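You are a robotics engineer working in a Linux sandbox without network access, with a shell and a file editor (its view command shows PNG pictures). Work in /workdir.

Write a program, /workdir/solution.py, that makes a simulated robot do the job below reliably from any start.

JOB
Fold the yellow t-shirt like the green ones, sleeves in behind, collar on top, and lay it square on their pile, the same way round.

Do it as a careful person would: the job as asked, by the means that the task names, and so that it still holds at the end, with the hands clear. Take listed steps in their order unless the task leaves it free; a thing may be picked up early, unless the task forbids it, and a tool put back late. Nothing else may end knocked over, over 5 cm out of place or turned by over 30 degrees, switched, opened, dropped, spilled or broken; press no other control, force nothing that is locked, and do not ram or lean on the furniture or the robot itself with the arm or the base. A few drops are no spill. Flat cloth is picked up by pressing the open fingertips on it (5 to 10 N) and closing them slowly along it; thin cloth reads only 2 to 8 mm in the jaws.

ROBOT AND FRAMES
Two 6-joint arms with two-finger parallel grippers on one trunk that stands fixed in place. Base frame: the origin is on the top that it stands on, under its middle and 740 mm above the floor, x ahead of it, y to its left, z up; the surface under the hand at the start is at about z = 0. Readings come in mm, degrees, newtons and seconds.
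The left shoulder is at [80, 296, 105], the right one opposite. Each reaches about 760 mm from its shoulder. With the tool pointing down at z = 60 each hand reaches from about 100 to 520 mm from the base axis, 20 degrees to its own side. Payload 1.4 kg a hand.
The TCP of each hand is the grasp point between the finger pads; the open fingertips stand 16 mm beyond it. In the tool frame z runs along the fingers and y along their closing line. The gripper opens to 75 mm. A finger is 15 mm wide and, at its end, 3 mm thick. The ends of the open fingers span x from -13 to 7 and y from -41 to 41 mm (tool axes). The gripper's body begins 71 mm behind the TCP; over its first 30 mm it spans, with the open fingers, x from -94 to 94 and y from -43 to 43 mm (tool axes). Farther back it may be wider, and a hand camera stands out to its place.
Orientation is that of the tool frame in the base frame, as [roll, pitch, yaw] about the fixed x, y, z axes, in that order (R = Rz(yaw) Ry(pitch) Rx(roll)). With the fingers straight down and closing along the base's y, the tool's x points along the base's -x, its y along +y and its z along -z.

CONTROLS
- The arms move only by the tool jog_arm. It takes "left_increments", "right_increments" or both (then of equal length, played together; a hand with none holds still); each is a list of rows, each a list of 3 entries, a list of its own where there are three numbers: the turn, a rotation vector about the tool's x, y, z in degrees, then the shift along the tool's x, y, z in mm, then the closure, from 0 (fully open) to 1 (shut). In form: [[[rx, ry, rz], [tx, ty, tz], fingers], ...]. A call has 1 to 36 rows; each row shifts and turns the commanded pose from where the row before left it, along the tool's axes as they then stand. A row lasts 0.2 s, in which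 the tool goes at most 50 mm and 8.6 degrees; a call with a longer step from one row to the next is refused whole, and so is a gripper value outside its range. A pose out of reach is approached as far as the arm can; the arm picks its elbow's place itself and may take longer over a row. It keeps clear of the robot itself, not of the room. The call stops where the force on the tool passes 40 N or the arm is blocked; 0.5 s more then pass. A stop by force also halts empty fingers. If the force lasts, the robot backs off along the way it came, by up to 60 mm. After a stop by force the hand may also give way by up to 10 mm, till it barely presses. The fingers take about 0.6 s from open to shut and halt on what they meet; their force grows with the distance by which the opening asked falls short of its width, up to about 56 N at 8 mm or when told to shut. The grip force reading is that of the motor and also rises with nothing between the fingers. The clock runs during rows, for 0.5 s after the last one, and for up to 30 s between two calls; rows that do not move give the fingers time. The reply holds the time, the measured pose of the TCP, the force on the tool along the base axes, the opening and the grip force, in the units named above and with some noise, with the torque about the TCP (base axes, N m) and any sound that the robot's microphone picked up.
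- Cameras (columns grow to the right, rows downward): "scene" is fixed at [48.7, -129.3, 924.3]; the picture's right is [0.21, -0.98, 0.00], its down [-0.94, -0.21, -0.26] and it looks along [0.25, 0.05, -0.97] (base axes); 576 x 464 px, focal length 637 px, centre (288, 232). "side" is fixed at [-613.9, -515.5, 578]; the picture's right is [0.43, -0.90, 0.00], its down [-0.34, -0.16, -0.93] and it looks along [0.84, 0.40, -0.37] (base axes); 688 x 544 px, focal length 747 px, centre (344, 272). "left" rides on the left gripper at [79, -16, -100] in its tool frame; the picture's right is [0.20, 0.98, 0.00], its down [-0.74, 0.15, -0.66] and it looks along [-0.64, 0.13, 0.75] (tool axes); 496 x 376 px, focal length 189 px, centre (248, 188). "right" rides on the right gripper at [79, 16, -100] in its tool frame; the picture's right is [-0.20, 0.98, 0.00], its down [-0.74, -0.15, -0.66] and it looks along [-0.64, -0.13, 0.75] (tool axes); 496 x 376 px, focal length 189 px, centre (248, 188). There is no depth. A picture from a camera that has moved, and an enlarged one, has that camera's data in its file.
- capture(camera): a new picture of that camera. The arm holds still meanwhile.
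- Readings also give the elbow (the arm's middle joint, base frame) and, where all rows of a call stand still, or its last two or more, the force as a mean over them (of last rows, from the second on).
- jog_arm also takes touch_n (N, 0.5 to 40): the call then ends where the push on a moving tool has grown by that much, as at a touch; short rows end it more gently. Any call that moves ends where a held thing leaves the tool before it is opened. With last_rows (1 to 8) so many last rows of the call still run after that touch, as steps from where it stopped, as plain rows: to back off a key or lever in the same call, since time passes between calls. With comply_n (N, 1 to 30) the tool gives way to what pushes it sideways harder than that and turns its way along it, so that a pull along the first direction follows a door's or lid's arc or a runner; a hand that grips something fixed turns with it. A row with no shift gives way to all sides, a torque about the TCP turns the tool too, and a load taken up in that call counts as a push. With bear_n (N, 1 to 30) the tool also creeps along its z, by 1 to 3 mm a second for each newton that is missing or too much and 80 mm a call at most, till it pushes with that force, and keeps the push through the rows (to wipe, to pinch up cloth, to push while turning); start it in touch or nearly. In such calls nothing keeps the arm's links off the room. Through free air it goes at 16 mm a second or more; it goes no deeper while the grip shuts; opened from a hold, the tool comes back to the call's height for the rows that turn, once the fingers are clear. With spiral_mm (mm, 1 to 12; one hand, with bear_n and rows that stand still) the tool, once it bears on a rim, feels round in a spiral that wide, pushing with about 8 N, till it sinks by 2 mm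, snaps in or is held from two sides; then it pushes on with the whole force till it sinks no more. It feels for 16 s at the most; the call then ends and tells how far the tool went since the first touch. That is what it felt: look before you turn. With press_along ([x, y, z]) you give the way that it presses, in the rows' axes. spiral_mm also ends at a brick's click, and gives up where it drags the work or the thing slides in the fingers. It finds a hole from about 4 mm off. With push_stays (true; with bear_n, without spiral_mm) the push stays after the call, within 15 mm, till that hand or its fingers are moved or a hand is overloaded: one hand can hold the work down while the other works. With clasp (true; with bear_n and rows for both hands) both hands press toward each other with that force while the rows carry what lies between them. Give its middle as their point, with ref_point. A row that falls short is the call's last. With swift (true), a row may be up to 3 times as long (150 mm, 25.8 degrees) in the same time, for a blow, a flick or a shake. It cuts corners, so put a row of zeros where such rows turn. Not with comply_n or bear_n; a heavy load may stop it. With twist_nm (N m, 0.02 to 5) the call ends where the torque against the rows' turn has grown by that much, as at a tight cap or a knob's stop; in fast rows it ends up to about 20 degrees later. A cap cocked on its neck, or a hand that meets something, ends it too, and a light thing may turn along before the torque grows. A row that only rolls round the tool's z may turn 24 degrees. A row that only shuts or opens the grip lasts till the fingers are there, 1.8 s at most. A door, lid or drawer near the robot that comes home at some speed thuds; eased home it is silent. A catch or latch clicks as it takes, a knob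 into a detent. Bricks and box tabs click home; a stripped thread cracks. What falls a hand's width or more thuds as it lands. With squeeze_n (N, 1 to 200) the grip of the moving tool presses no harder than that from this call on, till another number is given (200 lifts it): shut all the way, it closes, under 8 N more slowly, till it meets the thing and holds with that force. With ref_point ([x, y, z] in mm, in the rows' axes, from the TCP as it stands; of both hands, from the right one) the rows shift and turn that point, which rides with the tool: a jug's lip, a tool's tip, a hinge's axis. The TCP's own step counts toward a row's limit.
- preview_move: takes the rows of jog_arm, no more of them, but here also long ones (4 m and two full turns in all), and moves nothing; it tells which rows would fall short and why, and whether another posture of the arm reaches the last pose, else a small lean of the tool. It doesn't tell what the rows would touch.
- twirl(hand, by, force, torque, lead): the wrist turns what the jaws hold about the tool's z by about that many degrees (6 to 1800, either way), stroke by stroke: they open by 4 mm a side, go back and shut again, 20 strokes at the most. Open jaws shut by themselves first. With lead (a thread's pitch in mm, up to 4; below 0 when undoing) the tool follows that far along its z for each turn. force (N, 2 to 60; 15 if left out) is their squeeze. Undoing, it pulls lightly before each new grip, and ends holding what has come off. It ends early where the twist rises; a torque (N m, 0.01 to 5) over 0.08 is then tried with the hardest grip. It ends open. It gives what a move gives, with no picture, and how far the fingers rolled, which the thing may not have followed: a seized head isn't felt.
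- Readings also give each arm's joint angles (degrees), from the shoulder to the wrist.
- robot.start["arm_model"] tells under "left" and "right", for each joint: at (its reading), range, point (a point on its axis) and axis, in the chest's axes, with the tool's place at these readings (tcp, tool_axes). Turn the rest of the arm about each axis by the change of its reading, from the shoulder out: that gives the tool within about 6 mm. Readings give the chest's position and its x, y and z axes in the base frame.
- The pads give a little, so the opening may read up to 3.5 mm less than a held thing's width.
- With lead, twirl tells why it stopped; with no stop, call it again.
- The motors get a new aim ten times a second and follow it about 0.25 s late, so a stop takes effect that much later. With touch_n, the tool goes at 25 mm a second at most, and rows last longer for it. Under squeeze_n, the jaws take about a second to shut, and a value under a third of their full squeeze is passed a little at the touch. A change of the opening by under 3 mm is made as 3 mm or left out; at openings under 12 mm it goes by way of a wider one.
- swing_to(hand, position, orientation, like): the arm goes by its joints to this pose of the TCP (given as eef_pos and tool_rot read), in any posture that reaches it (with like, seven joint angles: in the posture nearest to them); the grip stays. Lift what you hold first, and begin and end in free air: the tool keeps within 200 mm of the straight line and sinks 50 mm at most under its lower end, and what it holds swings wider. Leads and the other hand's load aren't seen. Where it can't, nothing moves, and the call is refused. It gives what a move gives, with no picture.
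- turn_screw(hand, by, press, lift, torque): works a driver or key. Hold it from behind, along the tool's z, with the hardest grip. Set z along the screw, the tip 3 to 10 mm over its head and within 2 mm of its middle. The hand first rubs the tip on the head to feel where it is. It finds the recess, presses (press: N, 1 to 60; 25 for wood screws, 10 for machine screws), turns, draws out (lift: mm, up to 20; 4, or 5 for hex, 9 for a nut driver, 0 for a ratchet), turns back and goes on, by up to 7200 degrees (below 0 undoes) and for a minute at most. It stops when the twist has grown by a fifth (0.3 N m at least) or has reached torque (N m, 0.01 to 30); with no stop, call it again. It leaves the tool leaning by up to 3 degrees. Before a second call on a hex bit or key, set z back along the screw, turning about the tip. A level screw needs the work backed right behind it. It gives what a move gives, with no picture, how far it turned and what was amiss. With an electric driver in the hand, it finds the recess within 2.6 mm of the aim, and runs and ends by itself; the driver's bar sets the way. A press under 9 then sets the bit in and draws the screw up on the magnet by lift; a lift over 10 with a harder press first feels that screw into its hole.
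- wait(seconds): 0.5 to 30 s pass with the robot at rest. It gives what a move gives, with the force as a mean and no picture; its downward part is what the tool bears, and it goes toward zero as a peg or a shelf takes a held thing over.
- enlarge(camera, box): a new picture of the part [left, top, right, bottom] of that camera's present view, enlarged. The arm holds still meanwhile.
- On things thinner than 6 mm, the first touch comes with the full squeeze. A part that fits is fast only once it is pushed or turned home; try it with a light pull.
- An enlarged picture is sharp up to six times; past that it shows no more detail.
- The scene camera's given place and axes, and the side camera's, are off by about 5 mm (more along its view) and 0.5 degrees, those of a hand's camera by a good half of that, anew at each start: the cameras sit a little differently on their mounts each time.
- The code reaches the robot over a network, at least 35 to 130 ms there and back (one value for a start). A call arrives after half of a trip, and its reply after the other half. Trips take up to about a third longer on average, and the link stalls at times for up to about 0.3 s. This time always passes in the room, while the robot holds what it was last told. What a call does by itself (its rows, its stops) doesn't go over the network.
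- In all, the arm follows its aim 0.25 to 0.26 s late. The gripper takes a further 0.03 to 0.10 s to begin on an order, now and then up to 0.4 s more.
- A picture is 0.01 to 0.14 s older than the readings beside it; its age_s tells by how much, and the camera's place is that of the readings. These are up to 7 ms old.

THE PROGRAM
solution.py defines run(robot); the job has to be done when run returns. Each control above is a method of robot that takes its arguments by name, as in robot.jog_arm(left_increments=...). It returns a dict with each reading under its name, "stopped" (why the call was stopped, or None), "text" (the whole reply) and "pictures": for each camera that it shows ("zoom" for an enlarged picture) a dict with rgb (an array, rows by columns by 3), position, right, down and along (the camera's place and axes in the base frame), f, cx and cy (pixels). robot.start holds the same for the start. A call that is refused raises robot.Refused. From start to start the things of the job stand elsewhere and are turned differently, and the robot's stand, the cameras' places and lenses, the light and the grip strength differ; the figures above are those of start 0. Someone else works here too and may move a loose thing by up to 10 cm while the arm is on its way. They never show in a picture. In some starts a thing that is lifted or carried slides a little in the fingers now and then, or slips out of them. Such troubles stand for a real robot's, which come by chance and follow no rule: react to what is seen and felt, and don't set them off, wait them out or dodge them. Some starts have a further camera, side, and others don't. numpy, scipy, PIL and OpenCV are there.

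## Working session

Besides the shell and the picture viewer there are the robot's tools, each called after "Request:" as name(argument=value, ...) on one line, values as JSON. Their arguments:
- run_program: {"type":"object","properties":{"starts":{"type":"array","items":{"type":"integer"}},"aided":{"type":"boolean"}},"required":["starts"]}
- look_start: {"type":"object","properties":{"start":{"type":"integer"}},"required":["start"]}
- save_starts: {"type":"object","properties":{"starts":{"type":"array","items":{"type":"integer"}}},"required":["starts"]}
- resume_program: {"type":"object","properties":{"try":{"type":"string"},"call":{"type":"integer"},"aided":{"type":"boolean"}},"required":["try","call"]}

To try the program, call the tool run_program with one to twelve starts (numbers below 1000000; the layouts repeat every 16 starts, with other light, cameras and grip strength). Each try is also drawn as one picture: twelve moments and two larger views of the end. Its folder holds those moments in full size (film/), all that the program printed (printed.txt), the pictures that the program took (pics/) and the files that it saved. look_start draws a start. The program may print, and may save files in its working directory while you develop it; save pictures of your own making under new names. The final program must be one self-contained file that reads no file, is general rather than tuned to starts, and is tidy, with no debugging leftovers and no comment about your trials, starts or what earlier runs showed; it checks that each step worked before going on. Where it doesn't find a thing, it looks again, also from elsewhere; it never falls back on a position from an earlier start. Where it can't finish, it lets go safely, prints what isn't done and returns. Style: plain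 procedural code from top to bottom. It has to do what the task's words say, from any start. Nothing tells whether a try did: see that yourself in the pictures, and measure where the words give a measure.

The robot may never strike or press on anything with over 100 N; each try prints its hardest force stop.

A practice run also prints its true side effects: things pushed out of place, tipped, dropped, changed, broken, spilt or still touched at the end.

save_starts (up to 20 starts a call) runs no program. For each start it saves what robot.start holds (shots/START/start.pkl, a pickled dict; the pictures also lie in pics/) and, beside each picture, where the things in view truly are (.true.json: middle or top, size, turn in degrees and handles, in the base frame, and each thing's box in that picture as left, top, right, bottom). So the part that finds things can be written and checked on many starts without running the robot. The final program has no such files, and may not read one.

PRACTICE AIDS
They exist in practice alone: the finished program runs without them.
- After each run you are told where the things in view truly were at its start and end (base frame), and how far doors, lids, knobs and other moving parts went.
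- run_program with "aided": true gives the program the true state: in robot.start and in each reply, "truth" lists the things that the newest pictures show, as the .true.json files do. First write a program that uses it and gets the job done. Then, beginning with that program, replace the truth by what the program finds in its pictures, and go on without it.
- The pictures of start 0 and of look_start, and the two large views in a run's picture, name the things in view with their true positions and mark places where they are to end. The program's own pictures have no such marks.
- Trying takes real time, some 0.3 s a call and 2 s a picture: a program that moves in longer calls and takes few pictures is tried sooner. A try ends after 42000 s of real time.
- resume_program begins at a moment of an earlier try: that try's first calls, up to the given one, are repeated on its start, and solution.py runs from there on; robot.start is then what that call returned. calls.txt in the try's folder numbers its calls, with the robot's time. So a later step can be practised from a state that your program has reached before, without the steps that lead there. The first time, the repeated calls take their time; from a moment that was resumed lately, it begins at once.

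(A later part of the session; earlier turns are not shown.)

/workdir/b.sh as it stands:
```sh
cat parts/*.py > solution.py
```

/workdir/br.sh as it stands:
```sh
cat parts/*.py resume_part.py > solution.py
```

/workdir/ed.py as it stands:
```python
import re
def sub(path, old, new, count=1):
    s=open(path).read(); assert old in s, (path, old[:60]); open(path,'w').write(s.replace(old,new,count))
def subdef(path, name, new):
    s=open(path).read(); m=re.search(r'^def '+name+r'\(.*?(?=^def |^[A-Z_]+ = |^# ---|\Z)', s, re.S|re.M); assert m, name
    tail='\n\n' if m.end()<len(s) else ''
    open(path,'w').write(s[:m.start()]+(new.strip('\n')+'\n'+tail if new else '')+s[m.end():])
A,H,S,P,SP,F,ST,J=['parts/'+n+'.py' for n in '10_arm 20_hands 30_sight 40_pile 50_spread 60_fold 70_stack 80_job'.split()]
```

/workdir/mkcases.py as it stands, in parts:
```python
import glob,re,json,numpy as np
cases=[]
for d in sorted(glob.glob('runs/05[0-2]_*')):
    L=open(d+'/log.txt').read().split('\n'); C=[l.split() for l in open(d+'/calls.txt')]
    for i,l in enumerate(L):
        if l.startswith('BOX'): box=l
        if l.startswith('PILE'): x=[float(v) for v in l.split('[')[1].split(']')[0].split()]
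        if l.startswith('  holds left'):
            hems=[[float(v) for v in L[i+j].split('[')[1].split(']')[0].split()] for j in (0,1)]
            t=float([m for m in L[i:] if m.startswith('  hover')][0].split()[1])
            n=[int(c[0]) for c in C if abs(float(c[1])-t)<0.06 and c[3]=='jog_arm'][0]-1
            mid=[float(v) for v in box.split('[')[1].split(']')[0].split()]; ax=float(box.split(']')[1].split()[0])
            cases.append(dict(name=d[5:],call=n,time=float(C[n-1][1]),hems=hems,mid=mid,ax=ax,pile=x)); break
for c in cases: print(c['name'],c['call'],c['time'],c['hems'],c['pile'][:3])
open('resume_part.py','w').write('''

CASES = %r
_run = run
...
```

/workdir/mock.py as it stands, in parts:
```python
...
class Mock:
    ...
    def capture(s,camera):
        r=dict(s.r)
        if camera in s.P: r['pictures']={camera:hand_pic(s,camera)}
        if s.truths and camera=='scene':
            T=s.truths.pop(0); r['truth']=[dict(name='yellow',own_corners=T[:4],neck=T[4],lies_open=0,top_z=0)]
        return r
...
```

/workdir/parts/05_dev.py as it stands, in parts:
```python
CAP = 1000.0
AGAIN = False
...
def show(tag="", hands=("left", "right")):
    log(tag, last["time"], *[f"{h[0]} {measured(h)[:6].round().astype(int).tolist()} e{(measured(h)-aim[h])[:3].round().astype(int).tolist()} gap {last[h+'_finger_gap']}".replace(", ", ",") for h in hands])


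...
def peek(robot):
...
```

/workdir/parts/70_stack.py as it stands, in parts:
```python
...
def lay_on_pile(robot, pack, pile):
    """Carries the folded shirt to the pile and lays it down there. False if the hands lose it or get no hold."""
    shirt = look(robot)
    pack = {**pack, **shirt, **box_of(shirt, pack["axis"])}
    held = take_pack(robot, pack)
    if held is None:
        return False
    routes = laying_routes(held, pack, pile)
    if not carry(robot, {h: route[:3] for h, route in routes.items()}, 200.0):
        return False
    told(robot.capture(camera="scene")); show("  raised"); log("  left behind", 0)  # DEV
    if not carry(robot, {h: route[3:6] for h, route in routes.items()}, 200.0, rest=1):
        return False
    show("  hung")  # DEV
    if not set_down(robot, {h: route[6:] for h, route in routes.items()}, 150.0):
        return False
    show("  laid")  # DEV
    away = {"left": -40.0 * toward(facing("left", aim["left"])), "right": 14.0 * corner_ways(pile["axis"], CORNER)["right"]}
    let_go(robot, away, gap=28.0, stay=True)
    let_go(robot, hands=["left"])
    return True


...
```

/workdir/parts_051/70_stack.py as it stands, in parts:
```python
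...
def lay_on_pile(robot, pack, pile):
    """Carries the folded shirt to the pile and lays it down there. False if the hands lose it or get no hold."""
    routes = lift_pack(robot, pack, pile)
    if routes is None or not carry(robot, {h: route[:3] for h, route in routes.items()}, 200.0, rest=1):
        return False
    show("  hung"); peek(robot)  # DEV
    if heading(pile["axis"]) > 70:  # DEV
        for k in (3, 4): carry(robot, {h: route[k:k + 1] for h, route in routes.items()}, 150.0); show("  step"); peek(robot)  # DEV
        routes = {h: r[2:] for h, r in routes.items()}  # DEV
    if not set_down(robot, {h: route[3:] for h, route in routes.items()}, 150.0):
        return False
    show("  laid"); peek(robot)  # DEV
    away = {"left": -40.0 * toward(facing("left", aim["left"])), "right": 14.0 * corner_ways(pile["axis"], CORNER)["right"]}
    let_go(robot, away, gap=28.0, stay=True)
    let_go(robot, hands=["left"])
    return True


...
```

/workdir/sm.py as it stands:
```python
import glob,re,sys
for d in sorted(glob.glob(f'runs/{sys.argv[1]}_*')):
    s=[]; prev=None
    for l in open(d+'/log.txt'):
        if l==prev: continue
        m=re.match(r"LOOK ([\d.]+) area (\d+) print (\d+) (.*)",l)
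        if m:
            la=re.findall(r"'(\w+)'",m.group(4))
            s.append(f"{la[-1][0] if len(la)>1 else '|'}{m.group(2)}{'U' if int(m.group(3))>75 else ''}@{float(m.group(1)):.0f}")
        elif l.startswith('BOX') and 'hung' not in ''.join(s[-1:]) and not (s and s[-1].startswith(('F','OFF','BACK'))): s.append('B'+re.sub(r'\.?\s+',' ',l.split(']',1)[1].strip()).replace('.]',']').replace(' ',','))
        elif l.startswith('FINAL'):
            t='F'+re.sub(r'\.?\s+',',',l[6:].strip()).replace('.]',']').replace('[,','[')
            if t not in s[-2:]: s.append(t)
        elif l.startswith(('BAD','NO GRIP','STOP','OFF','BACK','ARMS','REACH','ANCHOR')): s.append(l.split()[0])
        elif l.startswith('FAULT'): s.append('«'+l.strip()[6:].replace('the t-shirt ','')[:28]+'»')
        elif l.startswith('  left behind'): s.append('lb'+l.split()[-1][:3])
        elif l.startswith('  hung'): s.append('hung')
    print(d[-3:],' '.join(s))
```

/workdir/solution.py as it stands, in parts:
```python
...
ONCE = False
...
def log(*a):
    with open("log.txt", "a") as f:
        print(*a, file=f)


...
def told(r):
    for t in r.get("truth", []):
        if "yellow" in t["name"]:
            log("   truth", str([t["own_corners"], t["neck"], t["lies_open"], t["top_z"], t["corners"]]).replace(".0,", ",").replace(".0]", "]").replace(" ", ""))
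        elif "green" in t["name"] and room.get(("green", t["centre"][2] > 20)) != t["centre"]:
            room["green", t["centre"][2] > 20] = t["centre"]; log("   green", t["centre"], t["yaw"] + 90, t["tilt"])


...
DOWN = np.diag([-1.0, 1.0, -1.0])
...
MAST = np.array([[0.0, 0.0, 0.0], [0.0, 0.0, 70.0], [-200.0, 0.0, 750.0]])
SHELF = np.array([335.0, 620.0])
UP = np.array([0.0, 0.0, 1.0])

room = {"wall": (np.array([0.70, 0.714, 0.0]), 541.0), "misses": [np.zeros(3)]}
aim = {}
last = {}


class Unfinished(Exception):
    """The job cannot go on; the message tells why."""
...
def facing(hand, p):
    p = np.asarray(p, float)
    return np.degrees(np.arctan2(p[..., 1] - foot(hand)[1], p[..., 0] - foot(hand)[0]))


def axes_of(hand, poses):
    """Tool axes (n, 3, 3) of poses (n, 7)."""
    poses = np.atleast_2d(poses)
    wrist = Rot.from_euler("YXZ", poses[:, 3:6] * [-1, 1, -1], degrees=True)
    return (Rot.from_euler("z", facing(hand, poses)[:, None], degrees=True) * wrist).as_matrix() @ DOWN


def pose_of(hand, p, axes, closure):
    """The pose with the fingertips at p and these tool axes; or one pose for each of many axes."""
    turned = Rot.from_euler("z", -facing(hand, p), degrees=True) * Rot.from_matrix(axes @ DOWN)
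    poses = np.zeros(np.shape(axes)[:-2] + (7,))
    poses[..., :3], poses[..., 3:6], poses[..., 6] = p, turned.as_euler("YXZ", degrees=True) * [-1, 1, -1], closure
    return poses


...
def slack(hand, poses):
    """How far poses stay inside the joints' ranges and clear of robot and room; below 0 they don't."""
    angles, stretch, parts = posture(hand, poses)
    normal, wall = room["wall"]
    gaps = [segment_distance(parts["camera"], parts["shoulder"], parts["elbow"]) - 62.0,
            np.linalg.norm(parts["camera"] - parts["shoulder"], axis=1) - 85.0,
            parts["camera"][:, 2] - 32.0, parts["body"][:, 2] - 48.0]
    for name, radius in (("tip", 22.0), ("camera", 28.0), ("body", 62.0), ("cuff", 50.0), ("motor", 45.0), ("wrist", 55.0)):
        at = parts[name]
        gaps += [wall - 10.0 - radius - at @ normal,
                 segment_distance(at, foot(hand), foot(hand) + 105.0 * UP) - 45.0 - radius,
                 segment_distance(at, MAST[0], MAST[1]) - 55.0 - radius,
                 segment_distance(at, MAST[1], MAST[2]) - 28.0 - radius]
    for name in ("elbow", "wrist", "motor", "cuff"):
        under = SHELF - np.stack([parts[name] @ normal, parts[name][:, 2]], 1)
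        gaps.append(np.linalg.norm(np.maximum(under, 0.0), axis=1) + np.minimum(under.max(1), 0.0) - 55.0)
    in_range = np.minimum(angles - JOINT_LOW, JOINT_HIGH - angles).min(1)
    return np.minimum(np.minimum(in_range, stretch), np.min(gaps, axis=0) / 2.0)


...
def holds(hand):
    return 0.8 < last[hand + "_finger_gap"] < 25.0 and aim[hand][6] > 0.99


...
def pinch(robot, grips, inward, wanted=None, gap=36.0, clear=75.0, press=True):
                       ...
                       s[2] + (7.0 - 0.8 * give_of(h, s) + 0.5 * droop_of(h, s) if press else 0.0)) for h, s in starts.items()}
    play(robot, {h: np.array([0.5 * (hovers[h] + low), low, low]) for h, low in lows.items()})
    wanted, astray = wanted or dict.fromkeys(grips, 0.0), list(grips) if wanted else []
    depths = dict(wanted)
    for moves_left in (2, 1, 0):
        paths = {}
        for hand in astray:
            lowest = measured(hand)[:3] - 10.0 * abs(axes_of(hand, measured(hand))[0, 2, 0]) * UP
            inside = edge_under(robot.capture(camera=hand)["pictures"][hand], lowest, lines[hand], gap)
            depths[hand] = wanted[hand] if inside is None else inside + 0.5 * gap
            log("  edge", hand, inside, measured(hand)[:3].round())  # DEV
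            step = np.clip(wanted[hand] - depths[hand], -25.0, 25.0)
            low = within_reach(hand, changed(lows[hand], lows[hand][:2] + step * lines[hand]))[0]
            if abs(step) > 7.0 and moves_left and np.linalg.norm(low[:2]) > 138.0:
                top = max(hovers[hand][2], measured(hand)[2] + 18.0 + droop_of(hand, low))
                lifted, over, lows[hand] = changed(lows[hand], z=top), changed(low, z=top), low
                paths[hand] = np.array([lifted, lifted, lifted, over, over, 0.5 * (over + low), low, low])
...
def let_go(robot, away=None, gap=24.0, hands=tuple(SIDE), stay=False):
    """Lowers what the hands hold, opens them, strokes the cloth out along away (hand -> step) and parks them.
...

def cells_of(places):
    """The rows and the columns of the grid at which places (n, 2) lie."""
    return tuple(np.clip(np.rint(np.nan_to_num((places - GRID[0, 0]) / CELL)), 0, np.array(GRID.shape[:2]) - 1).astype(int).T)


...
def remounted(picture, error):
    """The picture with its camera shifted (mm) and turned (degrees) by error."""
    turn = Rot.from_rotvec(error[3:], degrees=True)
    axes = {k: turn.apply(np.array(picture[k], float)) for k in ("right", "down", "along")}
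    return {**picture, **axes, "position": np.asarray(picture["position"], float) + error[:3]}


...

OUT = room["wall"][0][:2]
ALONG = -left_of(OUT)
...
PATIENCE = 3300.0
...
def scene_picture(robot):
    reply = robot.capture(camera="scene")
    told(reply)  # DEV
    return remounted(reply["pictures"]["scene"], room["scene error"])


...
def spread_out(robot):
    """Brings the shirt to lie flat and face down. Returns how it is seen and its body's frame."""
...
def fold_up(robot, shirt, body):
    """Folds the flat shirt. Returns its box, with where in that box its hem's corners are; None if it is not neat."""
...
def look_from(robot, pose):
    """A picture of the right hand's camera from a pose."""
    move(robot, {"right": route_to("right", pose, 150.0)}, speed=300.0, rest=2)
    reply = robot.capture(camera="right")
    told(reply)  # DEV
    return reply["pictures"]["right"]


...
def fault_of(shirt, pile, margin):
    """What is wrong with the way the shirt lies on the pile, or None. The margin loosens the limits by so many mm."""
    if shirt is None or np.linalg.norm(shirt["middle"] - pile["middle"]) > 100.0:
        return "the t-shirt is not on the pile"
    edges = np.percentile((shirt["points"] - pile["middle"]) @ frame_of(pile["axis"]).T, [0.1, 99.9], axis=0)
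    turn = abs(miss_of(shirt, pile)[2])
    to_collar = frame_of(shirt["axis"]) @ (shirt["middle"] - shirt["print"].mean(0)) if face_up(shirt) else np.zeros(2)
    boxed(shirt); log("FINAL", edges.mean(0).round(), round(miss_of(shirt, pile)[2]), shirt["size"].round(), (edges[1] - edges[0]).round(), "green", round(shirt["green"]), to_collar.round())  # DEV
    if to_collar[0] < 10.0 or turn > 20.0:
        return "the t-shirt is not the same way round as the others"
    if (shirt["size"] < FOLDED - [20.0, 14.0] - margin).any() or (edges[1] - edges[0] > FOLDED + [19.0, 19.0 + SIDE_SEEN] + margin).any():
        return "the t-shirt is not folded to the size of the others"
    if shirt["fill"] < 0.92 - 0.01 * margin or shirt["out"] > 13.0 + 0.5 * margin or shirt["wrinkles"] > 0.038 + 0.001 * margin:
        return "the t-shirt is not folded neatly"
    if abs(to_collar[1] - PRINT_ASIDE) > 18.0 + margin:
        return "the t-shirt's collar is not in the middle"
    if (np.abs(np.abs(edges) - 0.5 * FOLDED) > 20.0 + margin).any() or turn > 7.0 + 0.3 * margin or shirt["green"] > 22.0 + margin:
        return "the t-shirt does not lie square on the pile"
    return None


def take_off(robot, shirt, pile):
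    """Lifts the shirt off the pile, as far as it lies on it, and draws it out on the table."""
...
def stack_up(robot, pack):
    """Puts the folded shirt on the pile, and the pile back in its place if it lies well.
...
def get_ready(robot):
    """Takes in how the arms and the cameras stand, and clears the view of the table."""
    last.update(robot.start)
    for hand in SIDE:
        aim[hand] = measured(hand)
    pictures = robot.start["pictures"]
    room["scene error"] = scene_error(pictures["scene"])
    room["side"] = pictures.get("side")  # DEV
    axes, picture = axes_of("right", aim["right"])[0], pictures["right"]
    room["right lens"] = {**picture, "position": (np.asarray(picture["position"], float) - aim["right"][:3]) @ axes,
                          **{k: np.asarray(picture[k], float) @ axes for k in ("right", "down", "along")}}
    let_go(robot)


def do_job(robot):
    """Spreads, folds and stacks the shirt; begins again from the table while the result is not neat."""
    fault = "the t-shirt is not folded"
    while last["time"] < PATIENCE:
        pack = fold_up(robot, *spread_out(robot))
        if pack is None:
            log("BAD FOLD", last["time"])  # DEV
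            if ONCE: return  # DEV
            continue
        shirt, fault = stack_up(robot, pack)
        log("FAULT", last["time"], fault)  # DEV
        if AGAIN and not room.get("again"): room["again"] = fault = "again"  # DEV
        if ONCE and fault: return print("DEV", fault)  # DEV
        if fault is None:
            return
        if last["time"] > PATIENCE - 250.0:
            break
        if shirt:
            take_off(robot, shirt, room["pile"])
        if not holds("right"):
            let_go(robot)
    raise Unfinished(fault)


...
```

View /workdir/v/a.png

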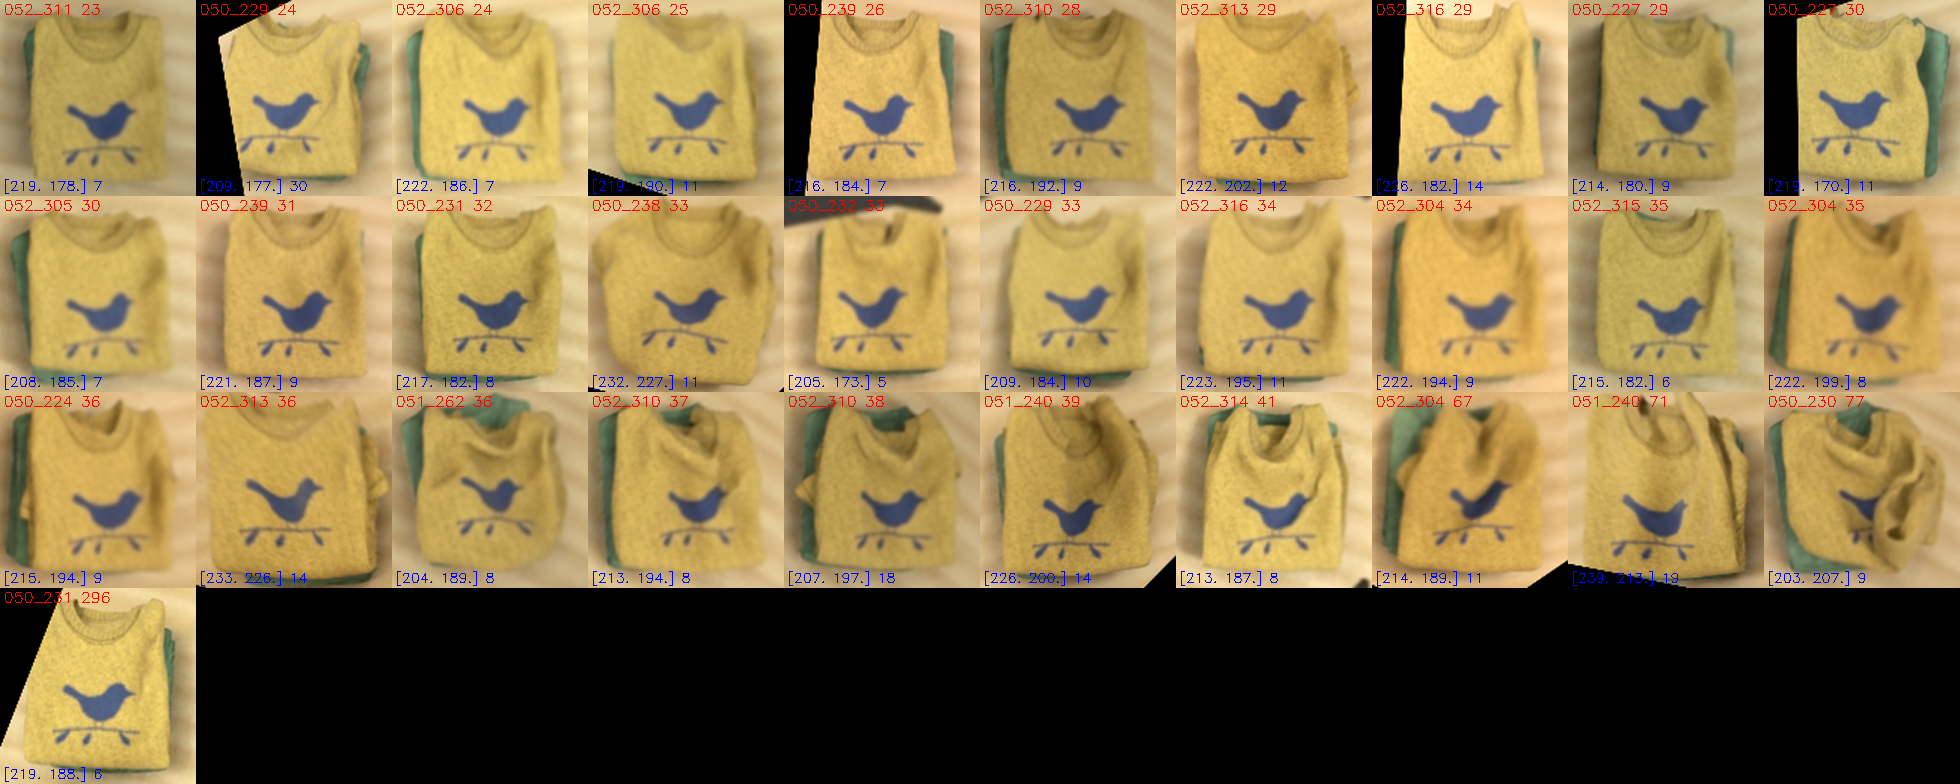

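```bash
cd /workdir && python - <<'E'
from ed import *
sub(ST,'shirt["wrinkles"] > 0.038 + 0.001 * margin','shirt["wrinkles"] > 0.0358 + 0.001 * margin')
sub(A,'''    turned = Rot.from_euler("z", -facing(hand, p), degrees=True) * Rot.from_matrix(axes @ DOWN)
    poses = np.zeros(np.shape(axes)[:-2] + (7,))
    poses[..., :3], poses[..., 3:6], poses[..., 6] = p, turned.as_euler("YXZ", degrees=True) * [-1, 1, -1], closure
    return poses
''','''    R = Rot.from_euler("z", -facing(hand, p), degrees=True).as_matrix() @ axes @ DOWN
    angles = [np.arctan2(R[..., 0, 2], R[..., 2, 2]), np.arcsin(np.clip(R[..., 1, 2], -1, 1)), np.arctan2(R[..., 1, 0], R[..., 1, 1])]
    poses = np.zeros(np.shape(axes)[:-2] + (7,))
    poses[..., :3], poses[..., 3:6], poses[..., 6] = p, -np.degrees(np.stack(angles, -1)), closure
    return poses
''')
sub(A,'''room = {"wall": (np.array([0.70, 0.714, 0.0]), 541.0), "misses": [np.zeros(3)]}
aim = {}
last = {}
''','''aim = {}  # the pose that each hand has last been sent to
last = {}  # the newest readings
room = {}  # what has been found out about the cameras and the pile
''')
sub(A,'''SHELF = np.array([335.0, 620.0])
''','''TO_WALL, WALL = np.array([0.70, 0.714, 0.0]), 541.0
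SHELF = np.array([335.0, 620.0])
''')
sub(A,'''    normal, wall = room["wall"]
    gaps = [seg''','''    gaps = [seg''')
sub(A,'wall - 10.0 - radius - at @ normal','WALL - 10.0 - radius - at @ TO_WALL')
sub(A,'parts[name] @ normal','parts[name] @ TO_WALL')
sub(S,'''    normal, wall = room["wall"]
    return (xy @ normal[:2] < wall - 3.0) & (xy @ normal[:2] > -240.0)''','''    return (xy @ TO_WALL[:2] < WALL - 3.0) & (xy @ TO_WALL[:2] > -240.0)''')
sub(SP,'OUT = room["wall"][0][:2]','OUT = TO_WALL[:2]')
sub(SP,'''    reply = robot.capture(camera="scene")
    told(reply)  # DEV
    return remounted(reply["pictures"]["scene"], room["scene error"])''','''    return remounted(picture_of(robot, "scene"), room["scene error"])''')
sub(ST,'''    reply = robot.capture(camera="right")
    told(reply)  # DEV
    return reply["pictures"]["right"]''','''    return picture_of(robot, "right")''')
sub(H,'robot.capture(camera=hand)["pictures"][hand]','picture_of(robot, hand)')
sub(S,'''def cells_of(places):''','''def picture_of(robot, camera):
    return robot.capture(camera=camera)["pictures"][camera]


def cells_of(places):''')
sub(J,'''    last.update(robot.start)
''','''    last.update(robot.start)
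    room.clear()
    room["misses"] = [np.zeros(3)]
''')
subdef(J,'do_job','''def do_job(robot):
    """Spreads, folds and stacks the shirt; begins again from the table while the result is not neat."""
    while True:
        pack = fold_up(robot, *spread_out(robot))
        shirt, fault = stack_up(robot, pack) if pack else (None, "the t-shirt is not folded neatly on the table")
        log("FAULT" if pack else "BAD FOLD", last["time"], fault)  # DEV
        if ONCE and fault: return print("DEV", fault)  # DEV
        if fault is None:
            return
        if last["time"] > PATIENCE - 300.0:
            raise Unfinished(fault)
        print(f"Beginning again at {last['time']:.0f} s: {fault}")
        if shirt:
            take_off(robot, shirt, room["pile"])
        if not holds("right"):
            let_go(robot)
''')
open('parts/90_dev.py','w').write('''

def picture_of(robot, camera):
    reply = robot.capture(camera=camera)
    if reply.get("truth") and (camera == "scene" or aim[camera][2] > 150): told(reply)
    return reply["pictures"][camera]
''')
open('mk_final.py','w').write('''import glob,re
HEAD = """\\"\\"\\"Folds the yellow t-shirt like the green ones and lays it on their pile.

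The shirt is hung up and laid down until it lies flat on its face. Its sides are folded in with their sleeves, its
shoulders are laid on its hem, and both hands carry it to the pile. The cameras check each step; a result that is
not neat is taken up and made anew. Lengths are in mm and angles in degrees, in the base frame.\\"\\"\\"

"""
text=''.join(open(f).read() for f in sorted(glob.glob('parts/*.py')) if 'dev' not in f)
text=''.join(l for l in text.splitlines(True) if not l.rstrip().endswith('# DEV'))
text=re.sub(r'\\n{4,}','\\n\\n\\n',text)
open('solution.py','w').write(HEAD+text.lstrip())
''')
E
sh b.sh && python - <<'E'
import numpy as np, solution as s
from scipy.spatial.transform import Rotation as Rot
P=np.random.uniform([100,-300,0,-80,-80,-170,0],[500,300,300,110,80,170,1],(50,7))
for h in s.SIDE:
    print(max(np.abs(s.pose_of(h,p[:3],s.axes_of(h,p)[0],p[6])-p).max() for p in P))
print(s.pose_of('left',P[0,:3],s.axes_of('left',P[:3]),1).shape)
E
python mk_final.py && grep -nE "\b(log|show|told|boxed|peek|check_paths|CAP|AGAIN|ONCE|DEV)\b" solution.py | grep -v np.log; wc solution.py; awk 'length>150' solution.py | wc -l; python - <<'E'
import ast,re
src=open('/workdir/solution.py').read(); t=ast.parse(src)
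names=[n.name for n in t.body if isinstance(n,(ast.FunctionDef,ast.ClassDef))]+[x.id for n in t.body if isinstance(n,ast.Assign) for x in ast.walk(n.targets[0]) if isinstance(x,ast.Name)]
print('unused',[n for n in names if len(re.findall(r'\b'+n+r'\b',src))<2], 'dups',[n for n in set(names) if names.count(n)>1])
import builtins
glob_=set(names)|{'np','cv2','ndimage','optimize','spatial','Rot'}|set(dir(builtins))
for f in t.body:
    if isinstance(f,ast.FunctionDef):
        st={x.id for x in ast.walk(f) if isinstance(x,ast.Name) and isinstance(x.ctx,ast.Store)}|{a.arg for x in ast.walk(f) if isinstance(x,ast.arguments) for a in x.args+([x.vararg] if x.vararg else [])}|{x.name for x in ast.walk(f) if isinstance(x,(ast.FunctionDef,ast.ExceptHandler))}
        ld={x.id for x in ast.walk(f) if isinstance(x,ast.Name) and isinstance(x.ctx,ast.Load)}
        if ld-st-glob_: print(f.name,'undefined',ld-st-glob_)
        if st-ld-{'_',f.name,None}: print(f.name,'unused',st-ld-{'_',f.name,None})
        if (st&set(names))-{f.name}: print(f.name,'shadows',(st&set(names))-{f.name})
E
```

```text
7.105427357601002e-14
8.526512829121202e-14
(3, 7)
557:    """Where the yellow cloth is, told from the bare table round it."""
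776:    """Where the right corner of the pile's crease lies, as the fingertips will find it; None if it doesn't show."""
800:    """The pile in a hand's picture, as the fingertips will find it, with the hand's droop; None if it doesn't show.
 1681 11423 87411 solution.py
1
unused ['run'] dups []
```

```bash
cd /workdir && sed -i 's/CAP = 1000.0/CAP = 330.0/' parts/05_dev.py && sh b.sh
```

```text
(no output)
```

Request:
run_program(starts=[320,326], aided=true)

```text
start 320: the program ran to its end; ended at 243 s after 136 calls; force stops 0; side effects: none; picture: runs/054_start320/film.png
truly, at the start (base frame, mm): yellow stamped t-shirt middle [228.0, -173.0, 30.0], its own corners (two of the hem, then the upper outer ends) [[195.0, -189.0, 2.0], [161.0, -141.0, 2.0], [174.0, -181.0, 23.0], [252.0, -148.0, 2.0]], the middle of its top edge [207.0, -104.0, 2.0], 21% lying open; folded green t-shirt middle [449.0, -400.0, 31.0], turned -61.0 degrees; folded green t-shirt middle [455.0, -392.0, 10.0], turned -63.0 degrees
truly, at the end (base frame, mm): yellow stamped t-shirt middle [443.0, -405.0, 56.0], its own corners (two of the hem, then the upper outer ends) [[509.0, -328.0, 49.0], [535.0, -401.0, 51.0], [482.0, -434.0, 53.0], [431.0, -359.0, 50.0]], the middle of its top edge [539.0, -347.0, 43.0], 27% lying open; folded green t-shirt middle [449.0, -399.0, 31.0], turned -61.0 degrees; folded green t-shirt middle [455.0, -392.0, 10.0], turned -63.0 degrees
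The t-shirt lies folded on the pile.

start 326: the program ran to its end; ended at 360 s after 215 calls; force stops 0; side effects: none; picture: runs/054_start326/film.png
truly, at the start (base frame, mm): yellow stamped t-shirt middle [228.0, -173.0, 30.0], its own corners (two of the hem, then the upper outer ends) [[195.0, -189.0, 2.0], [161.0, -141.0, 2.0], [174.0, -181.0, 23.0], [252.0, -148.0, 2.0]], the middle of its top edge [207.0, -104.0, 2.0], 21% lying open; folded green t-shirt middle [525.0, -378.0, 31.0], turned -11.0 degrees; folded green t-shirt middle [524.0, -370.0, 10.0], turned -14.0 degrees
truly, at the end (base frame, mm): yellow stamped t-shirt middle [291.0, 14.0, 8.0], its own corners (two of the hem, then the upper outer ends) [[308.0, 264.0, 2.0], [516.0, 42.0, 2.0], [399.0, -203.0, 12.0], [96.0, 65.0, 33.0]], the middle of its top edge [290.0, 17.0, 6.0], 66% lying open; folded green t-shirt middle [529.0, -394.0, 31.0], turned -19.0 degrees; folded green t-shirt middle [528.0, -380.0, 10.0], turned -20.0 degrees
Beginning again at 202 s: the t-shirt is not folded to the size of the others
Not done: time cap
```

```bash
cd /workdir; python sm.py 054; python tr.py 054 | uniq
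```

```text
320 |31@3 d85@44 h128@64 h133@84 e90@111 h132@131 B45,[220,178],0.98,6,31 lb0 hung F[5,-4],-2,[217,187],[227,196],green,3,[29,12] «239.6 None»
326 |30@3 d100@33 h138@53 B45,[231,194],0.95,12,39 lb0 hung F[-21,-11],4,[202,201],[213,207],green,26,[19,19] «201.8 is not folded to the s» |45@216 d50@274 d91@304 e100@323 BACK
054_320 [ 5. -4.] -2 [217. 187.] [227. 196.]  | crease [[-110, -90], [-103, 88]] collar [[103, -78], [100, 77]] neck [104.   2.] top 78 pile err [ 5. -8.] 0
054_326 [-21. -11.] 4 [202. 201.] [213. 207.]  | crease [[-108, -110], [-133, 76]] collar [[86, -75], [42, 89]] neck [ 50. -20.] top 91 pile err [-10.  -7.] 3
```

```bash
cd /workdir && sed -i "s#glob.glob('runs/05\[0-2\]_\*')#glob.glob('runs/05[0124]_*')#; s#box\[\"middle\"\] + np.array(p) @ frame_of(box\[\"axis\"\])#np.array(p)#; s#log(\"CASE\", c\[\"name\"\], V)#log(\"CASE\", c[\"name\"])#" mkcases.py && python mkcases.py | grep -E "326|230|262|310|314" && python - <<'E'
from ed import *
sub(ST,'    show("  hung")  # DEV\n','    show("  hung"); peek(robot)  # DEV\n')
sub(ST,'    show("  laid")  # DEV\n','    show("  laid"); peek(robot)  # DEV\n')
E
sh br.sh; cat tp.py | head -40
```

```text
050_start230 106 176.1 [[46.0, 78.0], [52.0, -88.0]] [493.5, -273.8, 78.9]
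051_start262 96 155.6 [[36.0, 90.0], [54.0, -80.0]] [492.9, -280.1, 79.7]
052_start310 210 351.9 [[44.0, 90.0], [53.0, -81.0]] [498.9, -285.8, 78.7]
052_start314 103 161.0 [[69.0, 86.0], [53.0, -90.0]] [469.7, -330.2, 60.1]
054_start326 113 169.2 [[41.0, 92.0], [46.0, -94.0]] [502.2, -281.3, 73.2]
from L import *
from pv import XY
import sys,time
box={'middle':spot(213,240),'axis':OUT,'size':np.array([216.,186])}
ways=corner_ways(OUT,CORNER); held={}
for h,s in SIDE.items():
    c=spot(213-s*93,300); g=grips_for({h:(c-42*ways[h],heading(ways[h]),0.0)},4.0)[h]; g=within_reach(h,tipped(h,g,ways[h],18.))[0]; held[h]=changed(g,closure=1.0); aim[h]=held[h]
aim['left']=changed(aim['left'],z=22.,tilt=50.)
print({h:v.round().tolist() for h,v in held.items()}, arms_apart(aim['left'],aim['right']), slack('right',held['right']))
for a in sys.argv[1:]:
    k=int(a.rstrip('n')); x,y,hd=XY[k]; p={'middle':np.array([x,y],float),'axis':toward(hd)}
    if a.endswith('n'): p['middle']=p['middle']+step_nearer(p)
    r=laying_routes(held,box,p); q=plan_paths(r,200.)
    print(a,p['middle'].round(),round(left_reach(p['middle'],p['axis'])),[slack(h,np.array(r[h][1:])).round().astype(int).tolist() for h in SIDE],'path',[slack(h,q[h]).min().round(1) for h in SIDE],'arms',arms_apart(q['left'],q['right']).min().round(),len(q['left']),[round(reach('left',v)) for v in r['left'][5:]])
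    if arms_apart(q['left'],q['right']).min()<25 or len(q['left'])>45:
        for h in SIDE: print('    ',np.array(r[h])[:,3:6].round().astype(int).tolist())
```

```bash
cd /workdir; ls; wc -l parts/*; ls -d runs/* 2>/dev/null | tail -5
```

```text
L.py
b.sh
br.sh
bs.py
bs2.py
bv.py
ds.pkl
ds.py
ds2.py
dv.py
ed.py
eg.py
eg2.py
eg3.py
ex.py
exp.py
exp_016.py
exp_side.py
fin.py
fv.py
gp.py
gr.py
hd.py
hd2.py
hd3.py
hg.py
hh.py
hv.py
kin.py
kn.py
lk.py
m2.py
mk_final.py
mkcases.py
mock.py
motion.py
mv.py
ov.py
packs.py
parts
parts_017
parts_018
parts_019
parts_026
parts_029
parts_030
parts_033
parts_036
parts_038
parts_039
parts_044
parts_047
parts_049
parts_050
parts_051
parts_old
pics
pk.py
pv.py
resume_part.py
runs
rv.py
rv2.py
s1.py
s2.py
s3.py
sh2.py
shots
sm.py
solution.py
sp.py
sq.py
st.py
start0
sv.py
sv2.py
t.py
t2.py
t3.py
tc.py
tp.py
tq.py
tr.py
tr2.py
util.py
v
vw.py
wr.py
x_begin.py
x_fold.py
x_hang.py
x_loose.py
x_push.py
x_res.py
x_roll.py
   47 parts/05_dev.py
  254 parts/10_arm.py
  252 parts/20_hands.py
  221 parts/30_sight.py
   95 parts/40_pile.py
  255 parts/50_spread.py
  214 parts/60_fold.py
   79 parts/65_slide.py
  293 parts/70_stack.py
   52 parts/80_job.py
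    6 parts/90_dev.py
 1768 total
runs/052_start317
runs/052_start318
runs/053_start307
runs/054_start320
runs/054_start326
```

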